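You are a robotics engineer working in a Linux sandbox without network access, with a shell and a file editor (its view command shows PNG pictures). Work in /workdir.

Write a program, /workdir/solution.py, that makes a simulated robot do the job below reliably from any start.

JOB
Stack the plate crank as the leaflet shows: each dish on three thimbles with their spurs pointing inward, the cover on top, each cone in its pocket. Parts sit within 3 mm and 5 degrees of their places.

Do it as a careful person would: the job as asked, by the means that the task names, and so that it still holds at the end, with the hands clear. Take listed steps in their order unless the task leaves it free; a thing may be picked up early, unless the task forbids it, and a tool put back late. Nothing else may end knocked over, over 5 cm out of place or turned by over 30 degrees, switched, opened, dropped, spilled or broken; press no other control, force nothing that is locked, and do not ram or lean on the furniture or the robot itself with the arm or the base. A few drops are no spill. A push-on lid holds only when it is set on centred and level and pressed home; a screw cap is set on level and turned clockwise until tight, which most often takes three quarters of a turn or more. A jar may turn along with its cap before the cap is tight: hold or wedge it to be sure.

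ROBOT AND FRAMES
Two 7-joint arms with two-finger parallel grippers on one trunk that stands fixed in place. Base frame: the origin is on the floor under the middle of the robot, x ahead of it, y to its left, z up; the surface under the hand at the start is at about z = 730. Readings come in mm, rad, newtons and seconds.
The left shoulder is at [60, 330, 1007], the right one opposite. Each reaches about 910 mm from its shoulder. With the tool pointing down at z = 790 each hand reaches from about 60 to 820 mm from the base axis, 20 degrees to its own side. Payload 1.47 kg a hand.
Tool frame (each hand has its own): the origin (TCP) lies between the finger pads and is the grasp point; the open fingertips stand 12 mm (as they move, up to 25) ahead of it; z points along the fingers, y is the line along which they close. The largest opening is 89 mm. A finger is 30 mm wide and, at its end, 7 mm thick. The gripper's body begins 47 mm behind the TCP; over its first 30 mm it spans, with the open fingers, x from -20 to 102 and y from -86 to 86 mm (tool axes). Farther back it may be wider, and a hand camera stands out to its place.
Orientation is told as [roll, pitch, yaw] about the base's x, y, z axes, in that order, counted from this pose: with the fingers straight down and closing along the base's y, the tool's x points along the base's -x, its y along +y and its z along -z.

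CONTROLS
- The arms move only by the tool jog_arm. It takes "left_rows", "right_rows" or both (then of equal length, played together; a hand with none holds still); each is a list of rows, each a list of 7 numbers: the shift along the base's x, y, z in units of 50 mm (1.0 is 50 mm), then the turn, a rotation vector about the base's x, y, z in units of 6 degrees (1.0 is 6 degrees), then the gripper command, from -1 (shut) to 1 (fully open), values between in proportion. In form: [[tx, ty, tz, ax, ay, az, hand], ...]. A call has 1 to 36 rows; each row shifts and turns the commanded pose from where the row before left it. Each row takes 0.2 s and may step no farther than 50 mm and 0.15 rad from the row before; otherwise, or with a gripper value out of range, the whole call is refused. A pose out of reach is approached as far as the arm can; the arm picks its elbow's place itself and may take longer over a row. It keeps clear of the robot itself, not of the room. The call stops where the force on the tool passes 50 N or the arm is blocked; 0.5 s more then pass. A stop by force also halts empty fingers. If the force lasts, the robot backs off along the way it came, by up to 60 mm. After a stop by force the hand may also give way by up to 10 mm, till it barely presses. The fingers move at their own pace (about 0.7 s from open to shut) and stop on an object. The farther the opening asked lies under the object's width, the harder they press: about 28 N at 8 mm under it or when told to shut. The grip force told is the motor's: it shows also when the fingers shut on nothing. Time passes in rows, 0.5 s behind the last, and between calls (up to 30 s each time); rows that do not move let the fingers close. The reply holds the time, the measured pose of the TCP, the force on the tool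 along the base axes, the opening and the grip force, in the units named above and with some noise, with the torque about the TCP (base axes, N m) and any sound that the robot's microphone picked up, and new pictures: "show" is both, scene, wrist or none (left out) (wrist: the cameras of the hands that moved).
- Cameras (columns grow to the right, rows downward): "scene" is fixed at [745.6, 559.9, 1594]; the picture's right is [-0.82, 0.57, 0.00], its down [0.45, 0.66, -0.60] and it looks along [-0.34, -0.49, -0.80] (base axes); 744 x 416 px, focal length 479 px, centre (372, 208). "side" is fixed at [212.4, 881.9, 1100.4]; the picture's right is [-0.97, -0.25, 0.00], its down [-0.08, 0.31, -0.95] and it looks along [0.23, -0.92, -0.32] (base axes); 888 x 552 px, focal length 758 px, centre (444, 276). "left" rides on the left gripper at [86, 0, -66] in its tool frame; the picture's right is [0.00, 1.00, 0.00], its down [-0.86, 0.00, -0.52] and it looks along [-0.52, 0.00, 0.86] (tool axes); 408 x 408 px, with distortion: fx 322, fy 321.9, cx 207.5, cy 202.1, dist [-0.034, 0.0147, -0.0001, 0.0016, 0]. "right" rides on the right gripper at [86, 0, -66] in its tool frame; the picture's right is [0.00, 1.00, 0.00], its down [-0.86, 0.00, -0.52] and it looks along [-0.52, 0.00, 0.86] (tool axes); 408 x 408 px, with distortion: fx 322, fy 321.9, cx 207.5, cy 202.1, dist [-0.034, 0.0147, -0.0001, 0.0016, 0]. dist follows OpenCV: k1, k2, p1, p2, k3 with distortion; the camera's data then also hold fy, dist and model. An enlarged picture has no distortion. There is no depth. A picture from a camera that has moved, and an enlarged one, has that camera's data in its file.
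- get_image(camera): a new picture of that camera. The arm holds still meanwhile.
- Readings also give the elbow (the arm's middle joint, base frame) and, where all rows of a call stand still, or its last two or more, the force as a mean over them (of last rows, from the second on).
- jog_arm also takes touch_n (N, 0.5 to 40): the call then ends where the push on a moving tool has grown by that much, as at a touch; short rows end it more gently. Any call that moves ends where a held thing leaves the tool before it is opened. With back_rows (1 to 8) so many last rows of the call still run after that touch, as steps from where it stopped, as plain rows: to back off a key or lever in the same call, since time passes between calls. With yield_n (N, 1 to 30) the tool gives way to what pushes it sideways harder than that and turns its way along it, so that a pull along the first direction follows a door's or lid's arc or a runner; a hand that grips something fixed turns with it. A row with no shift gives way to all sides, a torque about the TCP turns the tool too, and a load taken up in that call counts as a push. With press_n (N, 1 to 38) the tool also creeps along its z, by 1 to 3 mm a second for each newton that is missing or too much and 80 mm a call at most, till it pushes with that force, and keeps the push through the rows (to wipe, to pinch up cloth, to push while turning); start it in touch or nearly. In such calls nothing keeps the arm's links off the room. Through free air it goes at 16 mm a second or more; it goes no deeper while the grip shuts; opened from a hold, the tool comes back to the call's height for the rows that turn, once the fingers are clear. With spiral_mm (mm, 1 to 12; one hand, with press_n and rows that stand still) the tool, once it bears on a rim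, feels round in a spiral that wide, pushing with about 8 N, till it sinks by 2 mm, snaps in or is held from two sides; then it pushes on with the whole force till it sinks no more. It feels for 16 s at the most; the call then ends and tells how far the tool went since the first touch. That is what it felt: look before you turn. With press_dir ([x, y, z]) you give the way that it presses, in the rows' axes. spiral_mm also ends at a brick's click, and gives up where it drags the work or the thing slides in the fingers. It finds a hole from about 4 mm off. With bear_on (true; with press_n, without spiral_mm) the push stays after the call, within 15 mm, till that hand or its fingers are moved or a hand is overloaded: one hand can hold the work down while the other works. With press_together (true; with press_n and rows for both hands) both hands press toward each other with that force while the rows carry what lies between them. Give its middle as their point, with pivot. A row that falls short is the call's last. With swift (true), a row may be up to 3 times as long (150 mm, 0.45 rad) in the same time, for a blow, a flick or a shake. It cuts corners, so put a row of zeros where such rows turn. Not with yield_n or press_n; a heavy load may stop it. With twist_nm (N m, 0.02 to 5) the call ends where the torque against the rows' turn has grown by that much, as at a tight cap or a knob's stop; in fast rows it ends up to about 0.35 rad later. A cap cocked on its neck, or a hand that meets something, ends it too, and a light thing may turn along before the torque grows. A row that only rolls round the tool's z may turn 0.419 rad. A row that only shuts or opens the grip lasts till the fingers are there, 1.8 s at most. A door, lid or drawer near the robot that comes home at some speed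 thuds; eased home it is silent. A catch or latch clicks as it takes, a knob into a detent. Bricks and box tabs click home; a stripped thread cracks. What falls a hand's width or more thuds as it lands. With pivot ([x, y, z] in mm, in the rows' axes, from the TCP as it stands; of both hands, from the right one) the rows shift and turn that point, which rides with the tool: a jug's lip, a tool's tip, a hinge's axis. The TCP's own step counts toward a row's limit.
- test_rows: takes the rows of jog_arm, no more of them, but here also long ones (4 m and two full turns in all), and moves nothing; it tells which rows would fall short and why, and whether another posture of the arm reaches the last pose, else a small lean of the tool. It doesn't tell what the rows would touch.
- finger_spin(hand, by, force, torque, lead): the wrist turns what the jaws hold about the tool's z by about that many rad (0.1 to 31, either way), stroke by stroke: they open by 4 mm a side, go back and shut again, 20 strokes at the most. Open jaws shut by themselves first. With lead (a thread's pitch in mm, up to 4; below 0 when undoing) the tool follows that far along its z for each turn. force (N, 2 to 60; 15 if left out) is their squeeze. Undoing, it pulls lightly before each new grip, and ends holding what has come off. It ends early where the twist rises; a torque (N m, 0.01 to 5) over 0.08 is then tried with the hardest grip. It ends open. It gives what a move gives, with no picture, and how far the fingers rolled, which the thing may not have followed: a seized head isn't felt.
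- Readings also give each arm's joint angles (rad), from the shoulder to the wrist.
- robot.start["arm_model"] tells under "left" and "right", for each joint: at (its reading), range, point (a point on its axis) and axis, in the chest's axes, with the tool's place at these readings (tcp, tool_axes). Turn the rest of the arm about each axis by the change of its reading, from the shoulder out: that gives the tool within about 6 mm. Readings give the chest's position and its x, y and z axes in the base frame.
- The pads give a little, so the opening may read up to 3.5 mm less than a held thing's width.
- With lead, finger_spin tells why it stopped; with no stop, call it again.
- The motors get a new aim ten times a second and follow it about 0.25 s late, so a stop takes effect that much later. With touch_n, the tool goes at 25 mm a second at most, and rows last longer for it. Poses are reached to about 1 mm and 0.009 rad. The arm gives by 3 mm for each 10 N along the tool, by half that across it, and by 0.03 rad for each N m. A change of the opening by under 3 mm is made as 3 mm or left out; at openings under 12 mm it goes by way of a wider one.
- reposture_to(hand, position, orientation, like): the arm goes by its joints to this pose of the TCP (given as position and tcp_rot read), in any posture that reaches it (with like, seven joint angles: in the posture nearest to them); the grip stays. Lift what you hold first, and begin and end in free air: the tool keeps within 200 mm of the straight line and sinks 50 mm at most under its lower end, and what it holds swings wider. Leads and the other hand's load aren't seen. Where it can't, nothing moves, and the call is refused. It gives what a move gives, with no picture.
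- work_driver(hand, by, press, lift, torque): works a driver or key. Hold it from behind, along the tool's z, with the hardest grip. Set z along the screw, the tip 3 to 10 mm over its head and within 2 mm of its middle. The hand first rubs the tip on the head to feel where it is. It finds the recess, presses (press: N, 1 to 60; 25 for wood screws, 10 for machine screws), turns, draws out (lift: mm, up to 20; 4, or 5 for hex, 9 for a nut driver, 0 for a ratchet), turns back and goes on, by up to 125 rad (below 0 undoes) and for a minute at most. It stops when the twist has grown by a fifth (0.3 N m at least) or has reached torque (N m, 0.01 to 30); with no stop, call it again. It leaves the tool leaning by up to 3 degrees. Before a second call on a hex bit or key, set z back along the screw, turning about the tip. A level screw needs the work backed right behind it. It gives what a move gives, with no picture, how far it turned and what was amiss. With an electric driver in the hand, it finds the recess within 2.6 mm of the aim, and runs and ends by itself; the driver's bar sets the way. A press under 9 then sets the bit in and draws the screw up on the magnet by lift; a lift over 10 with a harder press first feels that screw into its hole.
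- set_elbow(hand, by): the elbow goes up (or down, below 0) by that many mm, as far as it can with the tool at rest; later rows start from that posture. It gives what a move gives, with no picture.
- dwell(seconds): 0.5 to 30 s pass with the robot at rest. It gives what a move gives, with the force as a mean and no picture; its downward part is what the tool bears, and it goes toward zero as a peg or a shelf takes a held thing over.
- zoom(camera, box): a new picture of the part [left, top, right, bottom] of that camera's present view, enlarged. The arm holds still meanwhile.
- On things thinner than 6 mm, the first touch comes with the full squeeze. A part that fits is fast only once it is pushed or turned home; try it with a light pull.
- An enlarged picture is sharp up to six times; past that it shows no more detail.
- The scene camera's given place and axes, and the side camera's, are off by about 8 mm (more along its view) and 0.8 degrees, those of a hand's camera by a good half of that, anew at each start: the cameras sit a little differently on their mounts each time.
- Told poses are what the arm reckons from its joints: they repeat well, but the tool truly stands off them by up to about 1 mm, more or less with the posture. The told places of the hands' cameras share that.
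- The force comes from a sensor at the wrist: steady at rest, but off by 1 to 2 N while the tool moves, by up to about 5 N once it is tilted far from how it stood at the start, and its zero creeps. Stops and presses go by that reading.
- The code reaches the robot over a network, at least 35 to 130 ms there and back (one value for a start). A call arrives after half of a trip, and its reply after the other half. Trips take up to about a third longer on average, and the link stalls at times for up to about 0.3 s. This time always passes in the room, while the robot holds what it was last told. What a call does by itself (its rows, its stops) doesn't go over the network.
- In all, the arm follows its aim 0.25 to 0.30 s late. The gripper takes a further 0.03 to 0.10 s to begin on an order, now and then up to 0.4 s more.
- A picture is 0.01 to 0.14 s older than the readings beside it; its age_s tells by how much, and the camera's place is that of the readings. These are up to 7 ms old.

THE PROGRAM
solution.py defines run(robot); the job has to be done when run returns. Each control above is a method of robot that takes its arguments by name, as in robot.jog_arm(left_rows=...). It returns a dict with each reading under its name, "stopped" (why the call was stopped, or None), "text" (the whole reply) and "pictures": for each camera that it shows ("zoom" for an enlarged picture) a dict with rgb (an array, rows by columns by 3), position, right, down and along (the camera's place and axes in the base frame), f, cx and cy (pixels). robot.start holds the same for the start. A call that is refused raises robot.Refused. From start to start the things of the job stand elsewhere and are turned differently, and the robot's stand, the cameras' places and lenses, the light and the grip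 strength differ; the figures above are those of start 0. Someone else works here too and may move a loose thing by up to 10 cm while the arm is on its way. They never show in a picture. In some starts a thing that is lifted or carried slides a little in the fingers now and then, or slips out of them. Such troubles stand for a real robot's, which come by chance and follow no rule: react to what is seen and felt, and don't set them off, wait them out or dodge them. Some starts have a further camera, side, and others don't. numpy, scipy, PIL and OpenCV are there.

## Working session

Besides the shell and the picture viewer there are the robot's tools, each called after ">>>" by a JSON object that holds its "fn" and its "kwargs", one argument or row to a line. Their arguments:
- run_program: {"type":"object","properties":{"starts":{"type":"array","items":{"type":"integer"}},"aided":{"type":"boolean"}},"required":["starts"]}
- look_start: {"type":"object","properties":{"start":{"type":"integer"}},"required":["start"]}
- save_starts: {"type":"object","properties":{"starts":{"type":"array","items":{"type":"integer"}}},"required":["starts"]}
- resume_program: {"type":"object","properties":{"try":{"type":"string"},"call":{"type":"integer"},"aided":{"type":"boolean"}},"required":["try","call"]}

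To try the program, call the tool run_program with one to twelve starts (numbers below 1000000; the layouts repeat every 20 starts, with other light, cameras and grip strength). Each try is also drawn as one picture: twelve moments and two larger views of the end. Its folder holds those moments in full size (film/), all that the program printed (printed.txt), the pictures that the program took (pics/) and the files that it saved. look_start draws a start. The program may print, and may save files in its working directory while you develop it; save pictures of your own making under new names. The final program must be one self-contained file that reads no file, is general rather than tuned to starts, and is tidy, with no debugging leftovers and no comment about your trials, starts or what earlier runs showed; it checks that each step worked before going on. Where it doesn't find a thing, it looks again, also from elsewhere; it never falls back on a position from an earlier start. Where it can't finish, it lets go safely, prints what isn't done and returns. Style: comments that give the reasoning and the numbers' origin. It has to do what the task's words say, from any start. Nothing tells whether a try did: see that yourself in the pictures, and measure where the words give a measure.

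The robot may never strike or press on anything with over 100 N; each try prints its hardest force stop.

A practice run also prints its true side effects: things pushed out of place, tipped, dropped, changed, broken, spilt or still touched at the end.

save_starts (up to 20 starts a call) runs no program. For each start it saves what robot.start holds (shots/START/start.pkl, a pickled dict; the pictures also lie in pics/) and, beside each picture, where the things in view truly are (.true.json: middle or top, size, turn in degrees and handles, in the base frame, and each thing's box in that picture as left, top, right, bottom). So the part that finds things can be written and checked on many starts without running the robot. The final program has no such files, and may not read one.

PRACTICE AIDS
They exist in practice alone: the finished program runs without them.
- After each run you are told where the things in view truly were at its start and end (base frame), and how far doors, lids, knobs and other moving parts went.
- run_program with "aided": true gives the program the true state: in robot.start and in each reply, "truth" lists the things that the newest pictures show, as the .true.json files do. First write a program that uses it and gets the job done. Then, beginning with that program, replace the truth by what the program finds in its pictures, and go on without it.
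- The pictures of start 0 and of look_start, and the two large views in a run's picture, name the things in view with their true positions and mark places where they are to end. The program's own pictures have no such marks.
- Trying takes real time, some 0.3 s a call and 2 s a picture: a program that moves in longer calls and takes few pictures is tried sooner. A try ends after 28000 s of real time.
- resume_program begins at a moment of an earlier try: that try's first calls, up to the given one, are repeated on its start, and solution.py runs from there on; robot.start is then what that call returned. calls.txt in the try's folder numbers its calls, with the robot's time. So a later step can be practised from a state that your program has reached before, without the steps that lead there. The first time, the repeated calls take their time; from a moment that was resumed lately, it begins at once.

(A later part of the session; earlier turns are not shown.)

View /workdir/pics/m0.png

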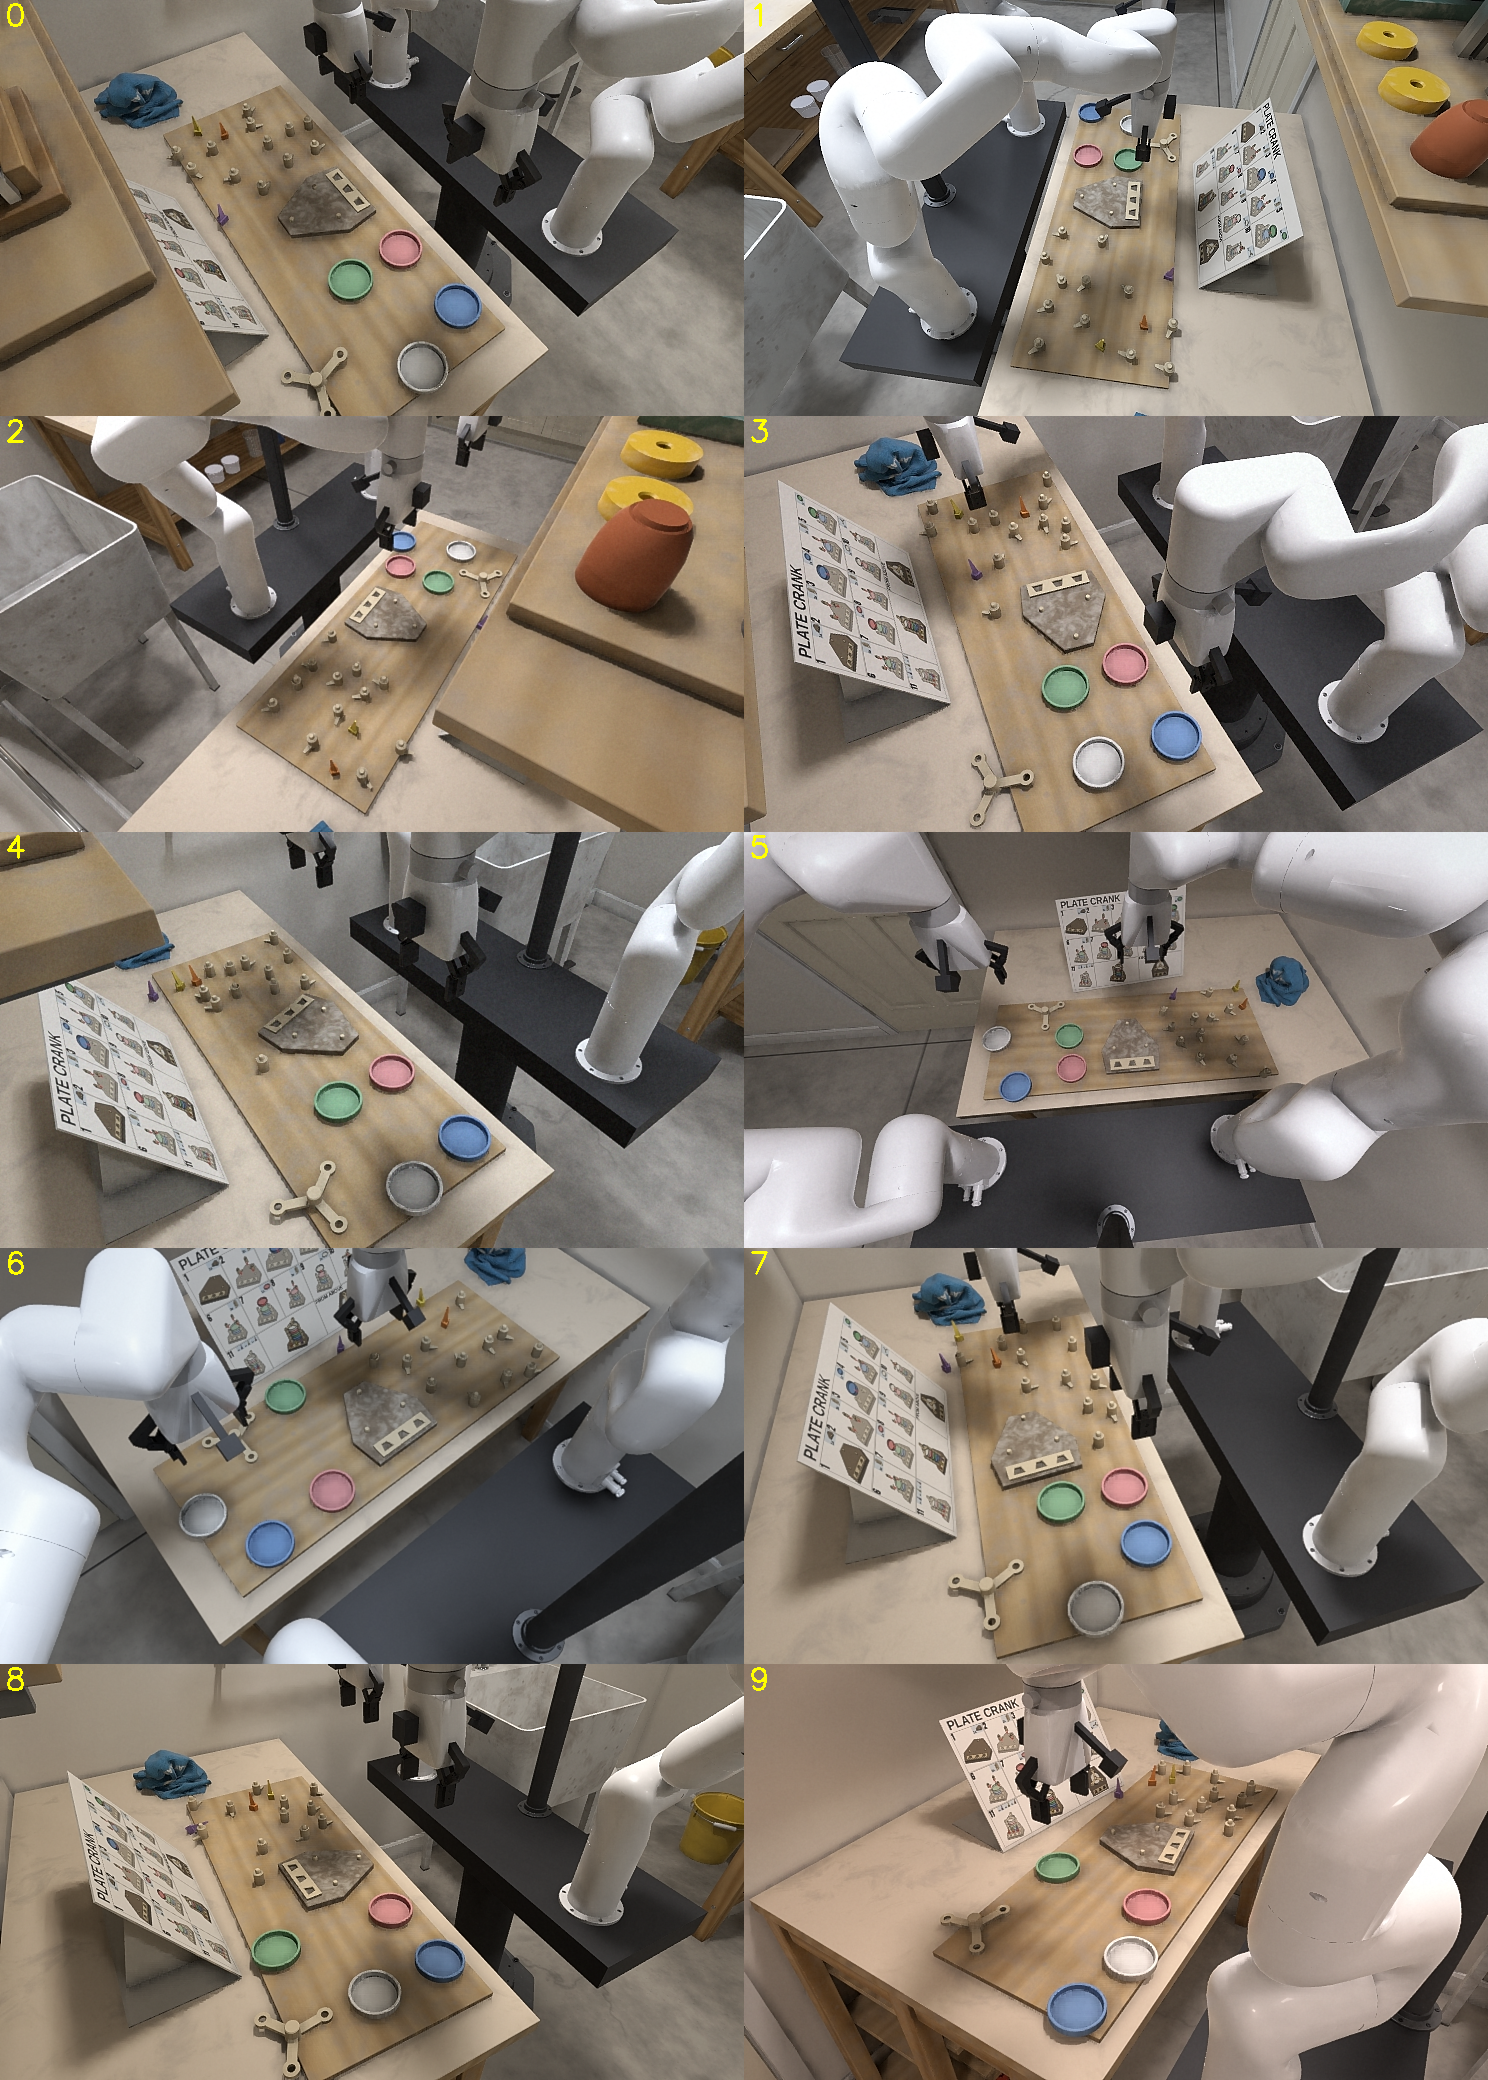

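View /workdir/pics/m10.png

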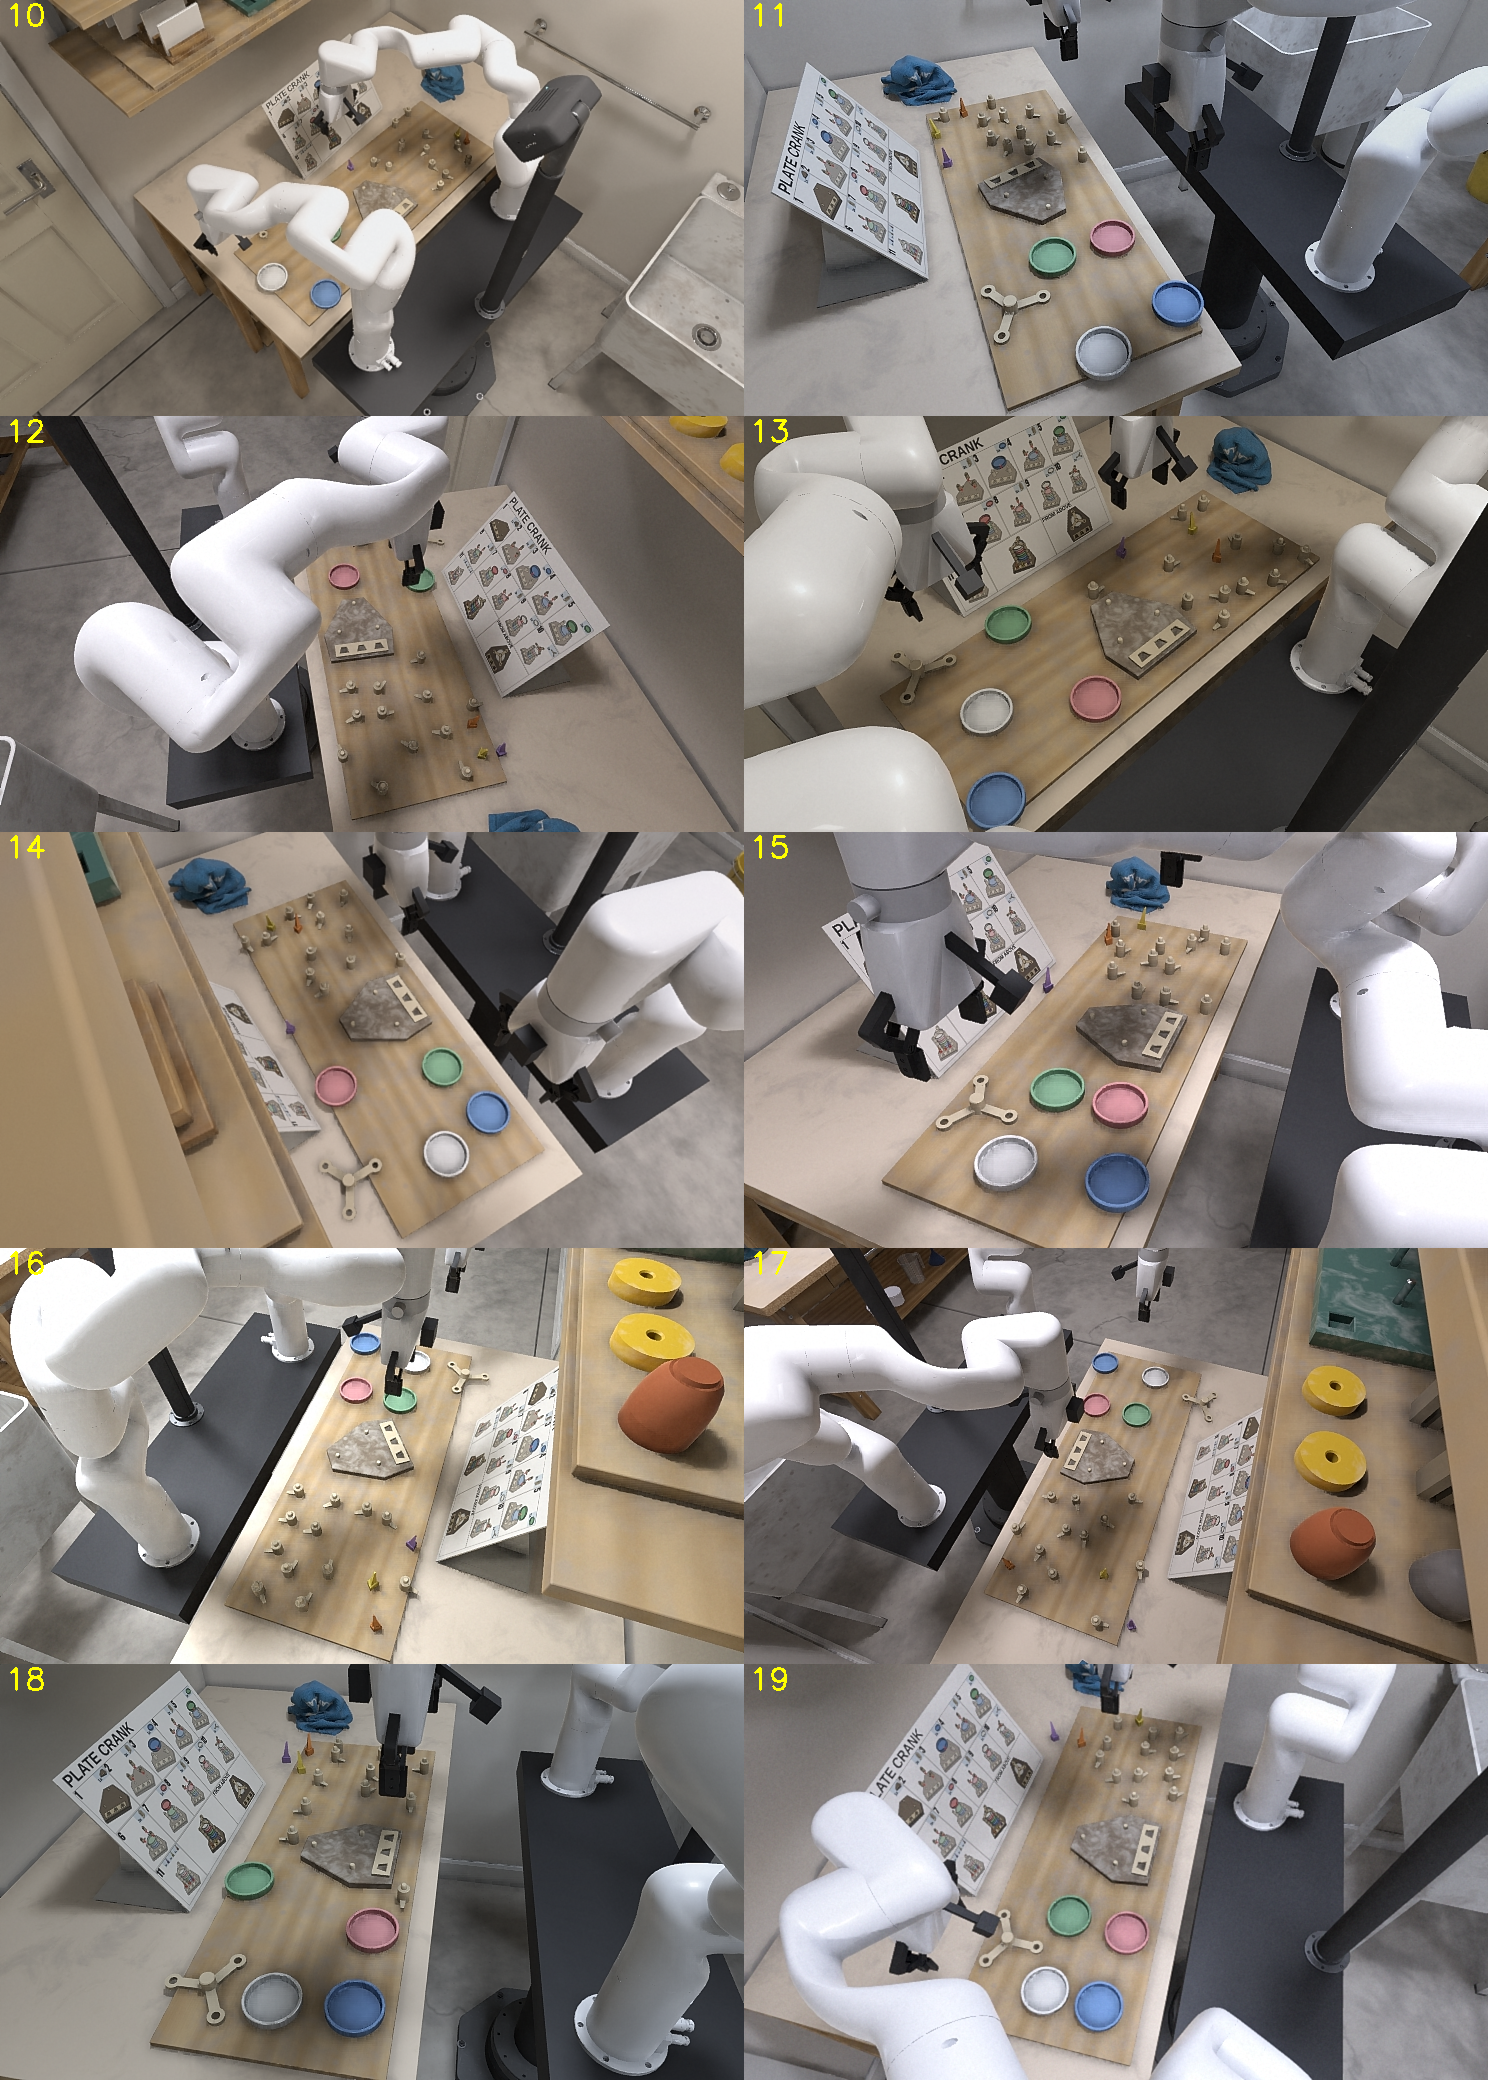

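```bash
cd /workdir; cat > tr.py <<'E'
import json,glob
for s in range(20):
    T={}
    for f in glob.glob(f'shots/{s}/pics/*.true.json'):
        for t in json.load(open(f))['things']:
            T[(t['name'],tuple(t['centre']))]=t
    names={}
    for k in T: names[k[0]]=names.get(k[0],0)+1
    print(s,names)
    for k,t in sorted(T.items()):
        if t['name'] not in('kiln thimble',) or t['tilt']>0 or abs(t['foot_top_z'][0]-742)>3: print('   ',t['name'],t['centre'],t['size'],t['yaw'],t['tilt'],t['foot_top_z'], {a:b for a,b in t.items() if a not in('name','centre','size','yaw','tilt','foot_top_z','box')})
E
python3 tr.py | cut -c1-150 | head -70
cat > solution.py <<'E'
import numpy as np
def run(robot):
    print([a for a in dir(robot) if not a.startswith('_')])
    s=robot.start
    for t in s.get('truth',[]): print(t)
    robot.zoom(camera='side',box=[40,90,340,360])
    robot.zoom(camera='side',box=[340,190,560,340])
    robot.zoom(camera='right',box=[130,60,300,230])
    robot.zoom(camera='right',box=[0,50,140,190])
    robot.zoom(camera='left',box=[160,220,260,320])
E
```

```text
0 {'crank base': 1, 'kiln thimble': 12, 'glazed dish': 3}
    crank base [467.0, -35.0, 754.0] [180.0, 187.0, 25.0] -90.0 0 [742.0, 767.0] {}
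    glazed dish [379.0, 321.0, 750.0] [90.0, 90.0, 17.0] -54.0 0 [742.0, 759.0] {}
    glazed dish [390.0, 155.0, 750.0] [90.0, 90.0, 17.0] -90.0 0 [742.0, 759.0] {}
    glazed dish [515.0, 155.0, 750.0] [90.0, 90.0, 17.0] -90.0 0 [742.0, 759.0] {}
1 {'crank base': 1, 'kiln thimble': 12, 'glazed dish': 3}
    crank base [375.0, 40.0, 754.0] [180.0, 187.0, 25.0] 93.0 0 [742.0, 767.0] {}
    glazed dish [267.0, 408.0, 750.0] [90.0, 90.0, 17.0] 108.0 0 [742.0, 759.0] {}
    glazed dish [290.0, 205.0, 750.0] [90.0, 90.0, 17.0] -90.0 0 [742.0, 759.0] {}
    glazed dish [415.0, 205.0, 750.0] [90.0, 90.0, 17.0] -90.0 0 [742.0, 759.0] {}
2 {'crank base': 1, 'kiln thimble': 12, 'glazed dish': 3}
    crank base [417.0, -185.0, 754.0] [180.0, 187.0, 25.0] -90.0 0 [742.0, 767.0] {}
    glazed dish [285.0, 110.0, 750.0] [90.0, 90.0, 17.0] 180.0 0 [742.0, 759.0] {}
    glazed dish [340.0, 5.0, 750.0] [90.0, 90.0, 17.0] -90.0 0 [742.0, 759.0] {}
    glazed dish [465.0, 5.0, 750.0] [90.0, 90.0, 17.0] -90.0 0 [742.0, 759.0] {}
3 {'crank base': 1, 'kiln thimble': 12, 'glazed dish': 3}
    crank base [454.0, -104.0, 754.0] [180.0, 187.0, 25.0] -7.0 0 [742.0, 767.0] {}
    glazed dish [382.0, 233.0, 750.0] [90.0, 90.0, 17.0] 90.0 0 [742.0, 759.0] {}
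    glazed dish [399.0, 62.0, 750.0] [90.0, 90.0, 17.0] -91.0 0 [742.0, 759.0] {}
    glazed dish [524.0, 59.0, 750.0] [90.0, 90.0, 17.0] -91.0 0 [742.0, 759.0] {}
4 {'crank base': 1, 'kiln thimble': 12, 'glazed dish': 3}
    crank base [495.0, -95.0, 754.0] [180.0, 187.0, 25.0] 21.0 0 [742.0, 767.0] {}
    glazed dish [431.0, 301.0, 750.0] [90.0, 90.0, 17.0] 8.0 0 [742.0, 759.0] {}
    glazed dish [440.0, 105.0, 750.0] [90.0, 90.0, 17.0] -90.0 0 [742.0, 759.0] {}
    glazed dish [565.0, 105.0, 750.0] [90.0, 90.0, 17.0] -90.0 0 [742.0, 759.0] {}
5 {'crank base': 1, 'kiln thimble': 12, 'glazed dish': 3}
    crank base [366.0, -85.0, 754.0] [180.0, 187.0, 25.0] -90.0 0 [742.0, 767.0] {}
    glazed dish [257.0, 261.0, 750.0] [90.0, 90.0, 17.0] -89.0 0 [742.0, 759.0] {}
    glazed dish [301.0, 98.0, 750.0] [90.0, 90.0, 17.0] -173.0 0 [742.0, 759.0] {}
    glazed dish [415.0, 105.0, 750.0] [90.0, 90.0, 17.0] -90.0 0 [742.0, 759.0] {}
6 {'crank base': 1, 'kiln thimble': 12, 'glazed dish': 3}
    crank base [417.0, -85.0, 754.0] [180.0, 187.0, 25.0] -90.0 0 [742.0, 767.0] {}
    glazed dish [327.0, 261.0, 750.0] [90.0, 90.0, 17.0] 134.0 0 [742.0, 759.0] {}
    glazed dish [340.0, 105.0, 750.0] [90.0, 90.0, 17.0] -90.0 0 [742.0, 759.0] {}
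    glazed dish [590.0, 43.0, 750.0] [90.0, 90.0, 17.0] 23.0 0 [742.0, 759.0] {}
7 {'crank base': 1, 'kiln thimble': 12, 'glazed dish': 3}
    crank base [542.0, -58.0, 754.0] [180.0, 187.0, 25.0] -176.0 0 [742.0, 767.0] {}
    glazed dish [390.0, 105.0, 750.0] [90.0, 90.0, 17.0] -90.0 0 [742.0, 759.0] {}
    glazed dish [390.0, 235.0, 750.0] [90.0, 90.0, 17.0] -90.0 0 [742.0, 759.0] {}
    glazed dish [515.0, 105.0, 750.0] [90.0, 90.0, 17.0] -90.0 0 [742.0, 759.0] {}
8 {'crank base': 1, 'kiln thimble': 12, 'glazed dish': 3}
    crank base [496.0, -13.0, 754.0] [180.0, 187.0, 25.0] 92.0 0 [742.0, 767.0] {}
    glazed dish [427.0, 309.0, 750.0] [90.0, 90.0, 17.0] -82.0 0 [742.0, 759.0] {}
    glazed dish [440.0, 155.0, 750.0] [90.0, 90.0, 17.0] -90.0 0 [742.0, 759.0] {}
    glazed dish [679.0, 144.0, 750.0] [90.0, 90.0, 17.0] -5.0 0 [742.0, 759.0] {}
9 {'crank base': 1, 'kiln thimble': 12, 'glazed dish': 3}
    crank base [456.0, -170.0, 754.0] [180.0, 187.0, 25.0] -80.0 0 [742.0, 767.0] {}
    glazed dish [328.0, 273.0, 750.0] [90.0, 90.0, 17.0] 99.0 0 [742.0, 759.0] {}
    glazed dish [349.0, 13.0, 750.0] [90.0, 90.0, 17.0] -74.0 0 [742.0, 759.0] {}
    glazed dish [564.0, 1.0, 750.0] [90.0, 90.0, 17.0] -172.0 0 [742.0, 759.0] {}
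10 {'crank base': 1, 'kiln thimble': 12, 'glazed dish': 3}
    crank base [367.0, -41.0, 754.0] [180.0, 187.0, 25.0] -91.0 0 [742.0, 767.0] {}
    glazed dish [267.0, 302.0, 750.0] [90.0, 90.0, 17.0] 54.0 0 [742.0, 759.0] {}
    glazed dish [293.0, 150.0, 750.0] [90.0, 90.0, 17.0] -91.0 0 [742.0, 759.0] {}
    glazed dish [418.0, 148.0, 750.0] [90.0, 90.0, 17.0] -91.0 0 [742.0, 759.0] {}
11 {'crank base': 1, 'kiln thimble': 12, 'glazed dish': 3}
    crank base [551.0, -88.0, 754.0] [180.0, 187.0, 25.0] 16.0 0 [742.0, 767.0] {}
    glazed dish [390.0, 294.0, 750.0] [90.0, 90.0, 17.0] 133.0 0 [742.0, 759.0] {}
    glazed dish [435.0, 104.0, 750.0] [90.0, 90.0, 17.0] -89.0 0 [742.0, 759.0] {}
    glazed dish [560.0, 107.0, 750.0] [90.0, 90.0, 17.0] -89.0 0 [742.0, 759.0] {}
12 {'crank base': 1, 'kiln thimble': 12, 'glazed dish': 3}
    crank base [336.0, -126.0, 754.0] [180.0, 187.0, 25.0] -4.0 0 [742.0, 767.0] {}
    glazed dish [292.0, 251.0, 750.0] [90.0, 90.0, 17.0] -92.0 0 [742.0, 759.0] {}
    glazed dish [334.0, 55.0, 750.0] [90.0, 90.0, 17.0] 89.0 0 [742.0, 759.0] {}
    glazed dish [543.0, 0.0, 750.0] [90.0, 90.0, 17.0] 71.0 0 [742.0, 759.0] {}
13 {'crank base': 1, 'kiln thimble': 12, 'glazed dish': 3}
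    crank base [367.0, -135.0, 754.0] [180.0, 187.0, 25.0] -90.0 0 [742.0, 767.0] {}
    glazed dish [260.0, 266.0, 750.0] [90.0, 90.0, 17.0] -134.0 0 [742.0, 759.0] {}
    glazed dish [293.0, 30.0, 750.0] [90.0, 90.0, 17.0] -62.0 0 [742.0, 759.0] {}
    glazed dish [539.0, 40.0, 750.0] [90.0, 90.0, 17.0] -111.0 0 [742.0, 759.0] {}
```

>>> {"fn": "run_program", "kwargs": {
  "starts": [0],
  "aided": true
}}

```text
start 0: the program ran to its end; ended at 1 s after 5 calls; force stops 0; side effects: none; picture: runs/002_start0/film.png
truly, at the start (base frame, mm): crank base middle [467.0, -35.0, 754.0], turned -90.0 degrees; kiln thimble middle [376.0, -196.0, 761.0], turned 95.0 degrees; kiln thimble middle [453.0, -201.0, 761.0], turned 132.0 degrees; kiln thimble middle [541.0, -159.0, 761.0], turned 118.0 degrees; glazed dish middle [379.0, 321.0, 750.0], turned -54.0 degrees; kiln thimble middle [352.0, -288.0, 761.0], turned 169.0 degrees; kiln thimble middle [592.0, -228.0, 761.0], turned -114.0 degrees; kiln thimble middle [469.0, -285.0, 761.0], turned 169.0 degrees; glazed dish middle [515.0, 155.0, 750.0], turned -90.0 degrees; kiln thimble middle [589.0, -347.0, 761.0], turned 171.0 degrees; kiln thimble middle [674.0, -373.0, 761.0], turned -115.0 degrees; kiln thimble middle [654.0, -290.0, 761.0], turned 19.0 degrees; glazed dish middle [390.0, 155.0, 750.0], turned -90.0 degrees; kiln thimble middle [467.0, -356.0, 761.0], turned 71.0 degrees; kiln thimble middle [452.0, -415.0, 761.0], turned 115.0 degrees; kiln thimble middle [403.0, -295.0, 761.0], turned 171.0 degrees
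truly, at the end (base frame, mm): crank base middle [467.0, -35.0, 754.0], turned -90.0 degrees; kiln thimble middle [376.0, -196.0, 761.0], turned 95.0 degrees; kiln thimble middle [453.0, -201.0, 761.0], turned 132.0 degrees; kiln thimble middle [541.0, -159.0, 761.0], turned 118.0 degrees; glazed dish middle [379.0, 321.0, 750.0], turned -54.0 degrees; kiln thimble middle [352.0, -288.0, 761.0], turned 169.0 degrees; kiln thimble middle [592.0, -228.0, 761.0], turned -114.0 degrees; kiln thimble middle [469.0, -285.0, 761.0], turned 169.0 degrees; glazed dish middle [515.0, 155.0, 750.0], turned -90.0 degrees; kiln thimble middle [589.0, -347.0, 761.0], turned 171.0 degrees; kiln thimble middle [674.0, -373.0, 761.0], turned -115.0 degrees; kiln thimble middle [654.0, -290.0, 761.0], turned 19.0 degrees; glazed dish middle [390.0, 155.0, 750.0], turned -90.0 degrees; kiln thimble middle [467.0, -356.0, 761.0], turned 71.0 degrees; kiln thimble middle [452.0, -415.0, 761.0], turned 115.0 degrees; kiln thimble middle [403.0, -295.0, 761.0], turned 171.0 degrees
['Refused', 'start']
{'name': 'crank base', 'centre': [467.0, -35.0, 754.0], 'size': [180.0, 187.0, 25.0], 'yaw': -90.0, 'tilt': 0, 'foot_top_z': [742.0, 767.0]}
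{'name': 'kiln thimble', 'centre': [376.0, -196.0, 761.0], 'size': [22.0, 40.0, 39.0], 'yaw': 95.0, 'tilt': 0, 'foot_top_z': [742.0, 781.0]}
{'name': 'kiln thimble', 'centre': [453.0, -201.0, 761.0], 'size': [22.0, 40.0, 39.0], 'yaw': 132.0, 'tilt': 0, 'foot_top_z': [742.0, 781.0]}
{'name': 'kiln thimble', 'centre': [541.0, -159.0, 761.0], 'size': [22.0, 40.0, 39.0], 'yaw': 118.0, 'tilt': 0, 'foot_top_z': [742.0, 781.0]}
{'name': 'glazed dish', 'centre': [379.0, 321.0, 750.0], 'size': [90.0, 90.0, 17.0], 'yaw': -54.0, 'tilt': 0, 'foot_top_z': [742.0, 759.0]}
{'name': 'kiln thimble', 'centre': [352.0, -288.0, 761.0], 'size': [22.0, 40.0, 39.0], 'yaw': 169.0, 'tilt': 0, 'foot_top_z': [742.0, 781.0]}
{'name': 'kiln thimble', 'centre': [592.0, -228.0, 761.0], 'size': [22.0, 40.0, 39.0], 'yaw': -114.0, 'tilt': 0, 'foot_top_z': [742.0, 781.0]}
{'name': 'kiln thimble', 'centre': [469.0, -285.0, 761.0], 'size': [22.0, 40.0, 39.0], 'yaw': 169.0, 'tilt': 0, 'foot_top_z': [742.0, 781.0]}
{'name': 'glazed dish', 'centre': [515.0, 155.0, 750.0], 'size': [90.0, 90.0, 17.0], 'yaw': -90.0, 'tilt': 0, 'foot_top_z': [742.0, 759.0]}
{'name': 'kiln thimble', 'centre': [589.0, -347.0, 761.0], 'size': [22.0, 40.0, 39.0], 'yaw': 171.0, 'tilt': 0, 'foot_top_z': [742.0, 781.0]}
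{'name': 'kiln thimble', 'centre': [674.0, -373.0, 761.0], 'size': [22.0, 40.0, 39.0], 'yaw': -115.0, 'tilt': 0, 'foot_top_z': [742.0, 781.0]}
{'name': 'kiln thimble', 'centre': [654.0, -290.0, 761.0], 'size': [22.0, 40.0, 39.0], 'yaw': 19.0, 'tilt': 0, 'foot_top_z': [742.0, 781.0]}
{'name': 'glazed dish', 'centre': [390.0, 155.0, 750.0], 'size': [90.0, 90.0, 17.0], 'yaw': -90.0, 'tilt': 0, 'foot_top_z': [742.0, 759.0]}
{'name': 'kiln thimble', 'centre': [467.0, -356.0, 761.0], 'size': [22.0, 40.0, 39.0], 'yaw': 71.0, 'tilt': 0, 'foot_top_z': [742.0, 781.0]}
{'name': 'kiln thimble', 'centre': [452.0, -415.0, 761.0], 'size': [22.0, 40.0, 39.0], 'yaw': 115.0, 'tilt': 0, 'foot_top_z': [742.0, 781.0]}
{'name': 'kiln thimble', 'centre': [403.0, -295.0, 761.0], 'size': [22.0, 40.0, 39.0], 'yaw': 171.0, 'tilt': 0, 'foot_top_z': [742.0, 781.0]}
```

```bash
cd /workdir; ls -R runs/002_start0; cat runs/002_start0/calls.txt; cat runs/002_start0/pics/*zoom*.json; python3 -c "
from PIL import Image; import glob
for f in sorted(glob.glob('runs/002_start0/pics/*.png')): print(f, Image.open(f).size)"
```

```text
runs/002_start0:
calls.txt
film
film.png
pics
printed.txt
solution.py

runs/002_start0/film:
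00_0s.png
01_0s.png
02_0s.png
03_0s.png
04_0s.png
05_0s.png
06_1s.png
07_1s.png
08_1s.png
09_1s.png
10_1s.png
11_1s.png

runs/002_start0/pics:
000_left.json
000_left.png
000_right.json
000_right.png
000_scene.json
000_scene.png
000_side.json
000_side.png
001_zoom.json
001_zoom.png
002_zoom.json
002_zoom.png
003_zoom.json
003_zoom.png
004_zoom.json
004_zoom.png
005_zoom.json
005_zoom.png
1 0.1 s zoom
2 0.3 s zoom
3 0.4 s zoom
4 0.6 s zoom
5 0.7 s zoom
{"position": [212.4, 881.9, 1100.4], "right": [-0.9694, -0.2453, 0.0], "down": [-0.0777, 0.3069, -0.9486], "along": [0.2327, -0.9196, -0.3166], "f": 1550.3, "cx": 907.7, "cy": 380.3, "age_s": 0.104}{"position": [212.4, 881.9, 1100.4], "right": [-0.9694, -0.2453, 0.0], "down": [-0.0777, 0.3069, -0.9486], "along": [0.2327, -0.9196, -0.3166], "f": 2790.6, "cx": 421.9, "cy": 316.5, "age_s": 0.087}{"position": [303.0, -38.1, 1124.6], "right": [0.001, 1.0, 0.0006], "down": [0.8556, -0.0011, 0.5177], "along": [0.5177, -0.0, -0.8556], "f": 766.8, "cx": 186.4, "cy": 341.3, "age_s": 0.093}{"position": [302.9, -38.1, 1124.6], "right": [0.001, 1.0, 0.0005], "down": [0.8556, -0.0011, 0.5177], "along": [0.5177, -0.0001, -0.8556], "f": 912.3, "cx": 599.6, "cy": 440.5, "age_s": 0.1}{"position": [280.9, 281.7, 1156.4], "right": [0.0011, 1.0, 0.0003], "down": [0.8556, -0.001, 0.5175], "along": [0.5175, -0.0004, -0.8556], "f": 1305.3, "cx": 194.1, "cy": -72.8, "age_s": 0.086}runs/002_start0/pics/000_left.png (408, 408)
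runs/002_start0/pics/000_right.png (408, 408)
runs/002_start0/pics/000_scene.png (744, 416)
runs/002_start0/pics/000_side.png (888, 552)
runs/002_start0/pics/001_zoom.png (888, 552)
runs/002_start0/pics/002_zoom.png (888, 552)
runs/002_start0/pics/003_zoom.png (408, 408)
runs/002_start0/pics/004_zoom.png (408, 408)
runs/002_start0/pics/005_zoom.png (408, 408)
```

View /workdir/runs/002_start0/pics/001_zoom.png

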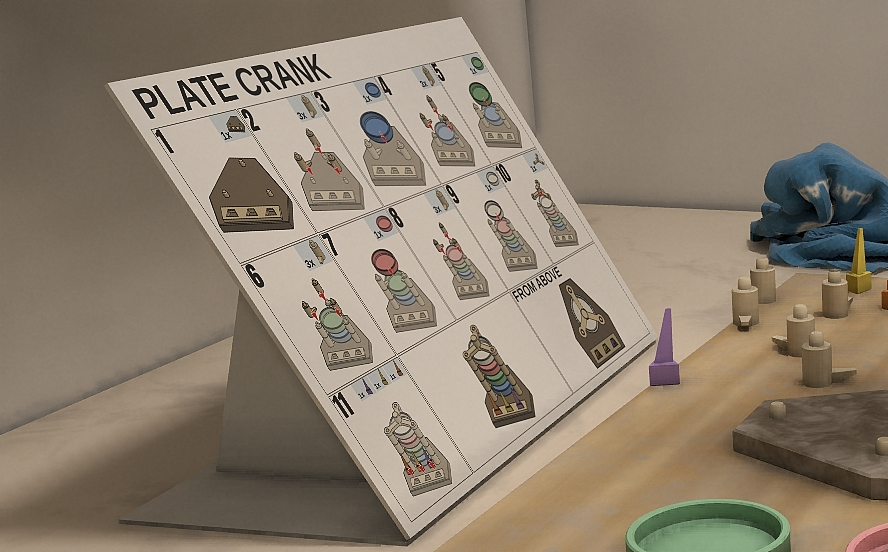

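View /workdir/runs/002_start0/pics/002_zoom.png

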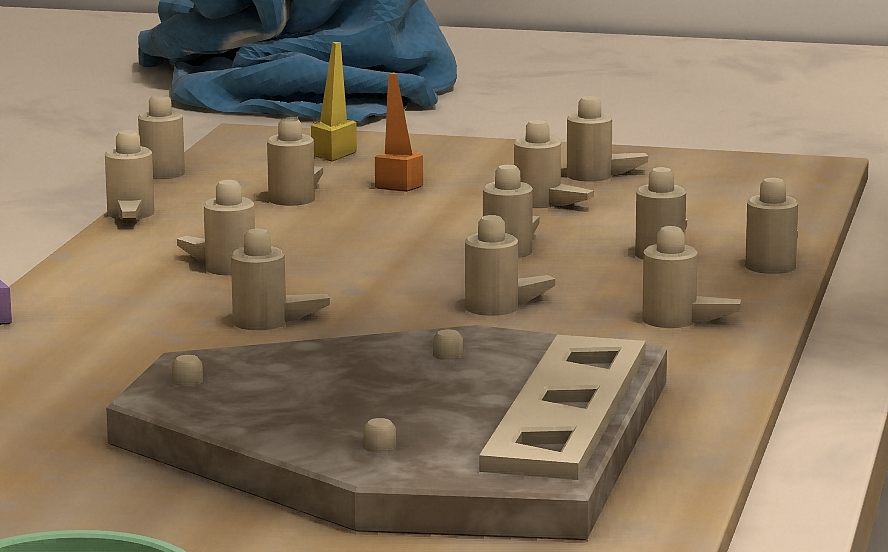

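View /workdir/runs/002_start0/film.png

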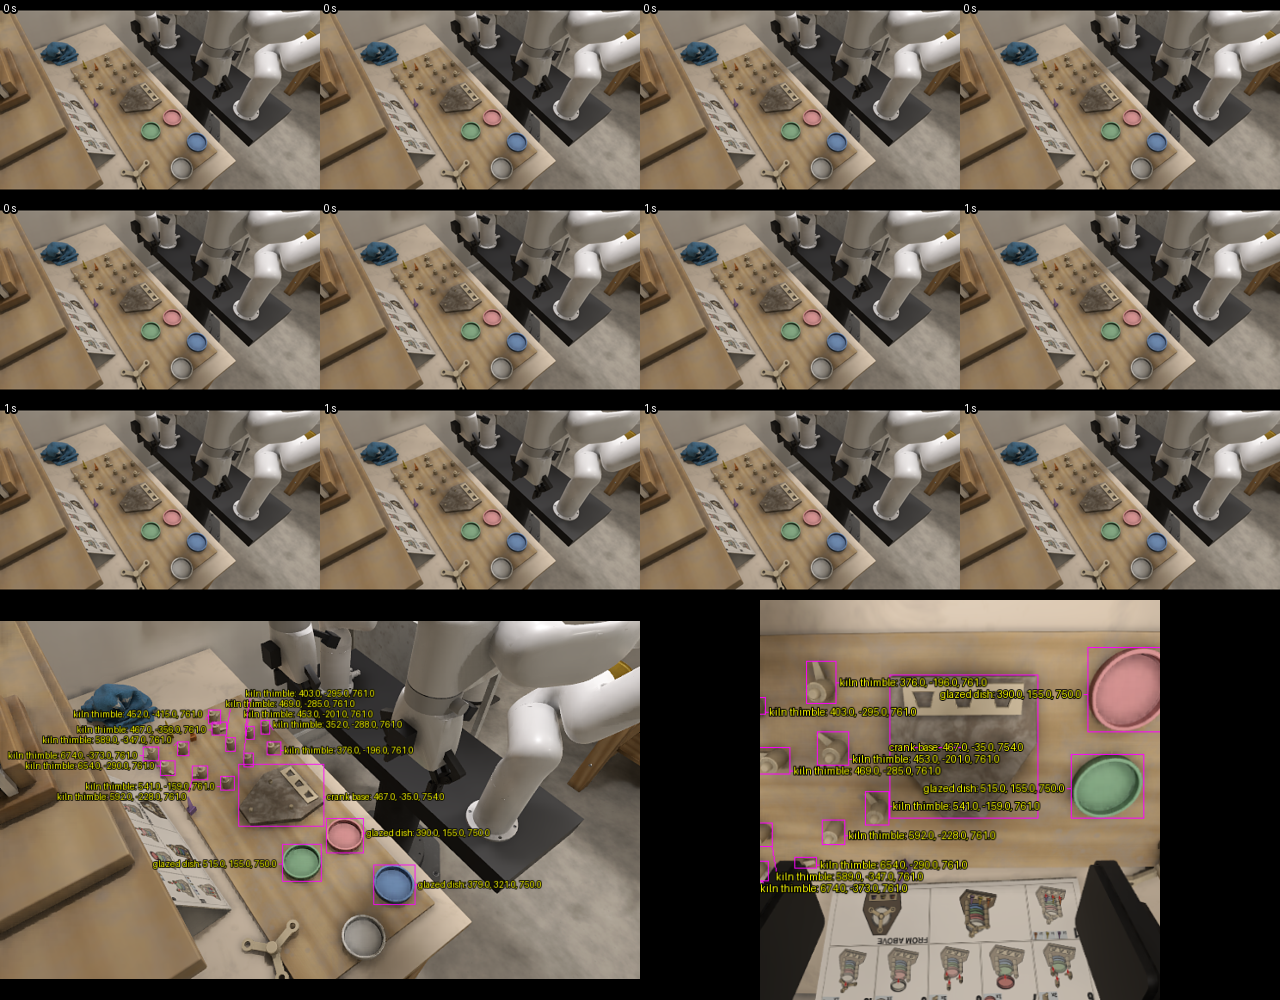

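```bash
cd /workdir; mkdir -p dev; cat > dev/explib.py <<'E'
import numpy as np, pickle, time
from scipy.spatial.transform import Rotation as Rot
R0=np.diag([-1.,1,-1])
def rot(rpy): return Rot.from_euler('xyz',rpy).as_matrix()@R0
class X:
    def __init__(s,robot):
        s.r=robot; s.last=robot.start; s.g={'left':1,'right':1}; s.log=[]
    def pose(s,h): return np.array(s.last[h+'_position']),rot(s.last[h+'_tcp_rot'])
    def go(s,h,p,rpy=(0,0,0),g=None,step=45,**kw):
        p0,Ra=s.pose(h); R=rot(np.radians(rpy))
        if g is not None: s.g[h]=g
        w=Rot.from_matrix(R@Ra.T).as_rotvec(); d=np.array(p)-p0
        n=int(max(1,np.ceil(np.linalg.norm(d)/step),np.ceil(np.linalg.norm(w)/.14)))
        row=list(d/n/50)+list(np.degrees(w)/n/6)+[s.g[h]]
        while n>0:
            s.last=s.r.jog_arm(**{h+'_rows':[row]*min(n,36)},**kw); n-=36
        p1,R1=s.pose(h)
        print(h,'go',np.round(p,1),rpy,'err',np.round(p1-p,1),np.round(np.degrees(Rot.from_matrix(R1@R.T).as_rotvec()),2),s.last['stopped'],s.last['time_s'],'F',s.last[h+'_wrist_force'],s.last[h+'_opening'],s.last[h+'_finger_force'])
        return s.last
    def keep(s,tag,rep,cam):
        s.log.append((tag,rep['pictures'][cam],{k:v for k,v in rep.items() if k!='pictures'}))
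    def img(s,cam,tag=''):
        rep=s.r.get_image(camera=cam); s.keep(tag,rep,cam); return rep
    def zoom(s,cam,box,tag=''):
        rep=s.r.zoom(camera=cam,box=[int(b) for b in box]); s.keep(tag,rep,'zoom'); return rep
    def campose(s,h):
        p,R=s.pose(h)
        c=p+R@np.array([86,0,-66.]); A=R@np.array([[0,1,0],[-.8556,0,-.5176],[-.5176,0,.8556]]).T
        return c,A
    def zoomat(s,h,P,half,tag=''):
        c,A=s.campose(h); q=A.T@(np.array(P)-c); u=207.5+322*q[0]/q[2]; v=202+322*q[1]/q[2]; r=max(half*322/q[2],34)
        r=min(r,203); u=np.clip(u,r,408-r); v=np.clip(v,r,408-r)
        return s.zoom(h,[u-r,v-r,u+r,v+r],tag)
    def lookat(s,h,P,dist,rpy):
        R=rot(np.radians(rpy)); al=R@np.array([-.5176,0,.8556]); c=np.array(P)-al*dist
        return s.go(h,c-R@np.array([86,0,-66.]),rpy)
    def save(s,f='log.pkl'): pickle.dump(s.log,open(f,'wb'))
E
cat dev/explib.py > solution.py; cat >> solution.py <<'E'
def run(robot):
    x=X(robot)
    print(x.r.get_image(camera='right')['text'])
    x.go('left',[366,400,1089])
    x.go('right',[560,-30,1000],(0,-20,0))
    print(x.last['text'])
    x.img('right','leaf')
    for b in ([60,20,230,190],[200,20,370,190],[60,140,230,310],[200,140,370,310]):
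        x.zoom('right',b,'leaf')
    x.save()
E
```

```text
(no output)
```

>>> {"fn": "run_program", "kwargs": {
  "starts": [0]
}}

```text
start 0: the program ran to its end; ended at 4 s after 8 calls; force stops 0; side effects: none; picture: runs/003_start0/film.png
truly, at the start (base frame, mm): crank base middle [467.0, -35.0, 754.0], turned -90.0 degrees; kiln thimble middle [376.0, -196.0, 761.0], turned 95.0 degrees; kiln thimble middle [453.0, -201.0, 761.0], turned 132.0 degrees; kiln thimble middle [541.0, -159.0, 761.0], turned 118.0 degrees; glazed dish middle [379.0, 321.0, 750.0], turned -54.0 degrees; kiln thimble middle [352.0, -288.0, 761.0], turned 169.0 degrees; kiln thimble middle [592.0, -228.0, 761.0], turned -114.0 degrees; kiln thimble middle [469.0, -285.0, 761.0], turned 169.0 degrees; glazed dish middle [515.0, 155.0, 750.0], turned -90.0 degrees; kiln thimble middle [589.0, -347.0, 761.0], turned 171.0 degrees; kiln thimble middle [674.0, -373.0, 761.0], turned -115.0 degrees; kiln thimble middle [654.0, -290.0, 761.0], turned 19.0 degrees; glazed dish middle [390.0, 155.0, 750.0], turned -90.0 degrees; kiln thimble middle [467.0, -356.0, 761.0], turned 71.0 degrees; kiln thimble middle [452.0, -415.0, 761.0], turned 115.0 degrees; kiln thimble middle [403.0, -295.0, 761.0], turned 171.0 degrees
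truly, at the end (base frame, mm): crank base middle [467.0, -35.0, 754.0], turned -90.0 degrees; kiln thimble middle [376.0, -196.0, 761.0], turned 95.0 degrees; kiln thimble middle [453.0, -201.0, 761.0], turned 132.0 degrees; kiln thimble middle [541.0, -159.0, 761.0], turned 118.0 degrees; glazed dish middle [379.0, 321.0, 750.0], turned -54.0 degrees; kiln thimble middle [352.0, -288.0, 761.0], turned 169.0 degrees; kiln thimble middle [592.0, -228.0, 761.0], turned -114.0 degrees; kiln thimble middle [469.0, -285.0, 761.0], turned 169.0 degrees; glazed dish middle [515.0, 155.0, 750.0], turned -90.0 degrees; kiln thimble middle [589.0, -347.0, 761.0], turned 171.0 degrees; kiln thimble middle [674.0, -373.0, 761.0], turned -115.0 degrees; kiln thimble middle [654.0, -290.0, 761.0], turned 19.0 degrees; glazed dish middle [390.0, 155.0, 750.0], turned -90.0 degrees; kiln thimble middle [467.0, -356.0, 761.0], turned 71.0 degrees; kiln thimble middle [452.0, -415.0, 761.0], turned 115.0 degrees; kiln thimble middle [403.0, -295.0, 761.0], turned 171.0 degrees
taken
left go [ 366  400 1089] (0, 0, 0) err [-0.3 -0.3  0.1] [-0.23  0.    0.  ] None 1.4 F [0.2, -0.6, 0.1] 88.8 0.0
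right go [ 560  -30 1000] (0, -20, 0) err [-0.2 -0.7 -0.5] [-0.16  0.18  0.17] None 3.1 F [-0.1, 0.2, -0.1] 88.8 0.0
time_s: 3.1
left_position: [365.8, 399.7, 1088.8]
left_tcp_rot: [0.0, 0.0, 0.0]
left_wrist_force: [0.0, -0.2, -0.1]
left_torque: [0.05, 0.0, 0.0]
left_opening: 88.8
left_finger_force: 0.0
left_joint angles: [0.75, -0.761, -0.63, 2.175, -0.419, 1.62, -2.897]
left_elbow: [-44.2, 469.9, 1248.0]
right_position: [559.8, -30.7, 999.5]
right_tcp_rot: [-0.003, -0.346, 0.004]
right_wrist_force: [-0.1, 0.2, -0.1]
right_torque: [-0.04, -0.04, -0.01]
right_opening: 88.8
right_finger_force: 0.0
right_joint angles: [0.579, 0.155, 0.021, 1.854, -0.262, 0.86, -2.4]
right_elbow: [141.0, -275.9, 1287.9]
right joints allow a turn about the tool's z of: [5.585, -0.698]
chest position: [-0.2, -0.0, 1006.9]
chest axes: [[1.0, 0.0, 0.0001], [0.0, 1.0, 0.0], [-0.0001, 0.0, 1.0]]
```

```bash
cd /workdir; cat > dev/mz.py <<'E'
import sys,glob,numpy as np,cv2
from PIL import Image
out=sys.argv[1]; n=int(sys.argv[2]); sc=float(sys.argv[3]); fs=sys.argv[4:]
ims=[]
for f in fs:
    im=np.array(Image.open(f).convert('RGB'))
    im=cv2.resize(im,None,fx=sc,fy=sc,interpolation=cv2.INTER_CUBIC if sc>1 else cv2.INTER_AREA)
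    cv2.putText(im,f.split('/')[-1][:-4],(3,12),0,.4,(255,255,0),1); ims.append(im)
H=max(i.shape[0] for i in ims);W=max(i.shape[1] for i in ims)
M=np.zeros((H*((len(ims)+n-1)//n),W*n,3),np.uint8)
for k,i in enumerate(ims): M[k//n*H:k//n*H+i.shape[0],k%n*W:k%n*W+i.shape[1]]=i
Image.fromarray(M).save(out)
E
ls runs/003_start0 runs/003_start0/pics; python3 dev/mz.py pics/a.png 3 1 runs/003_start0/pics/00[4-9]*.png
```

```text
runs/003_start0:
calls.txt
film
film.png
log.pkl
pics
printed.txt
solution.py

runs/003_start0/pics:
000_left.json
000_left.png
000_right.json
000_right.png
000_scene.json
000_scene.png
000_side.json
000_side.png
001_right.json
001_right.png
004_right.json
004_right.png
005_zoom.json
005_zoom.png
006_zoom.json
006_zoom.png
007_zoom.json
007_zoom.png
008_zoom.json
008_zoom.png
```

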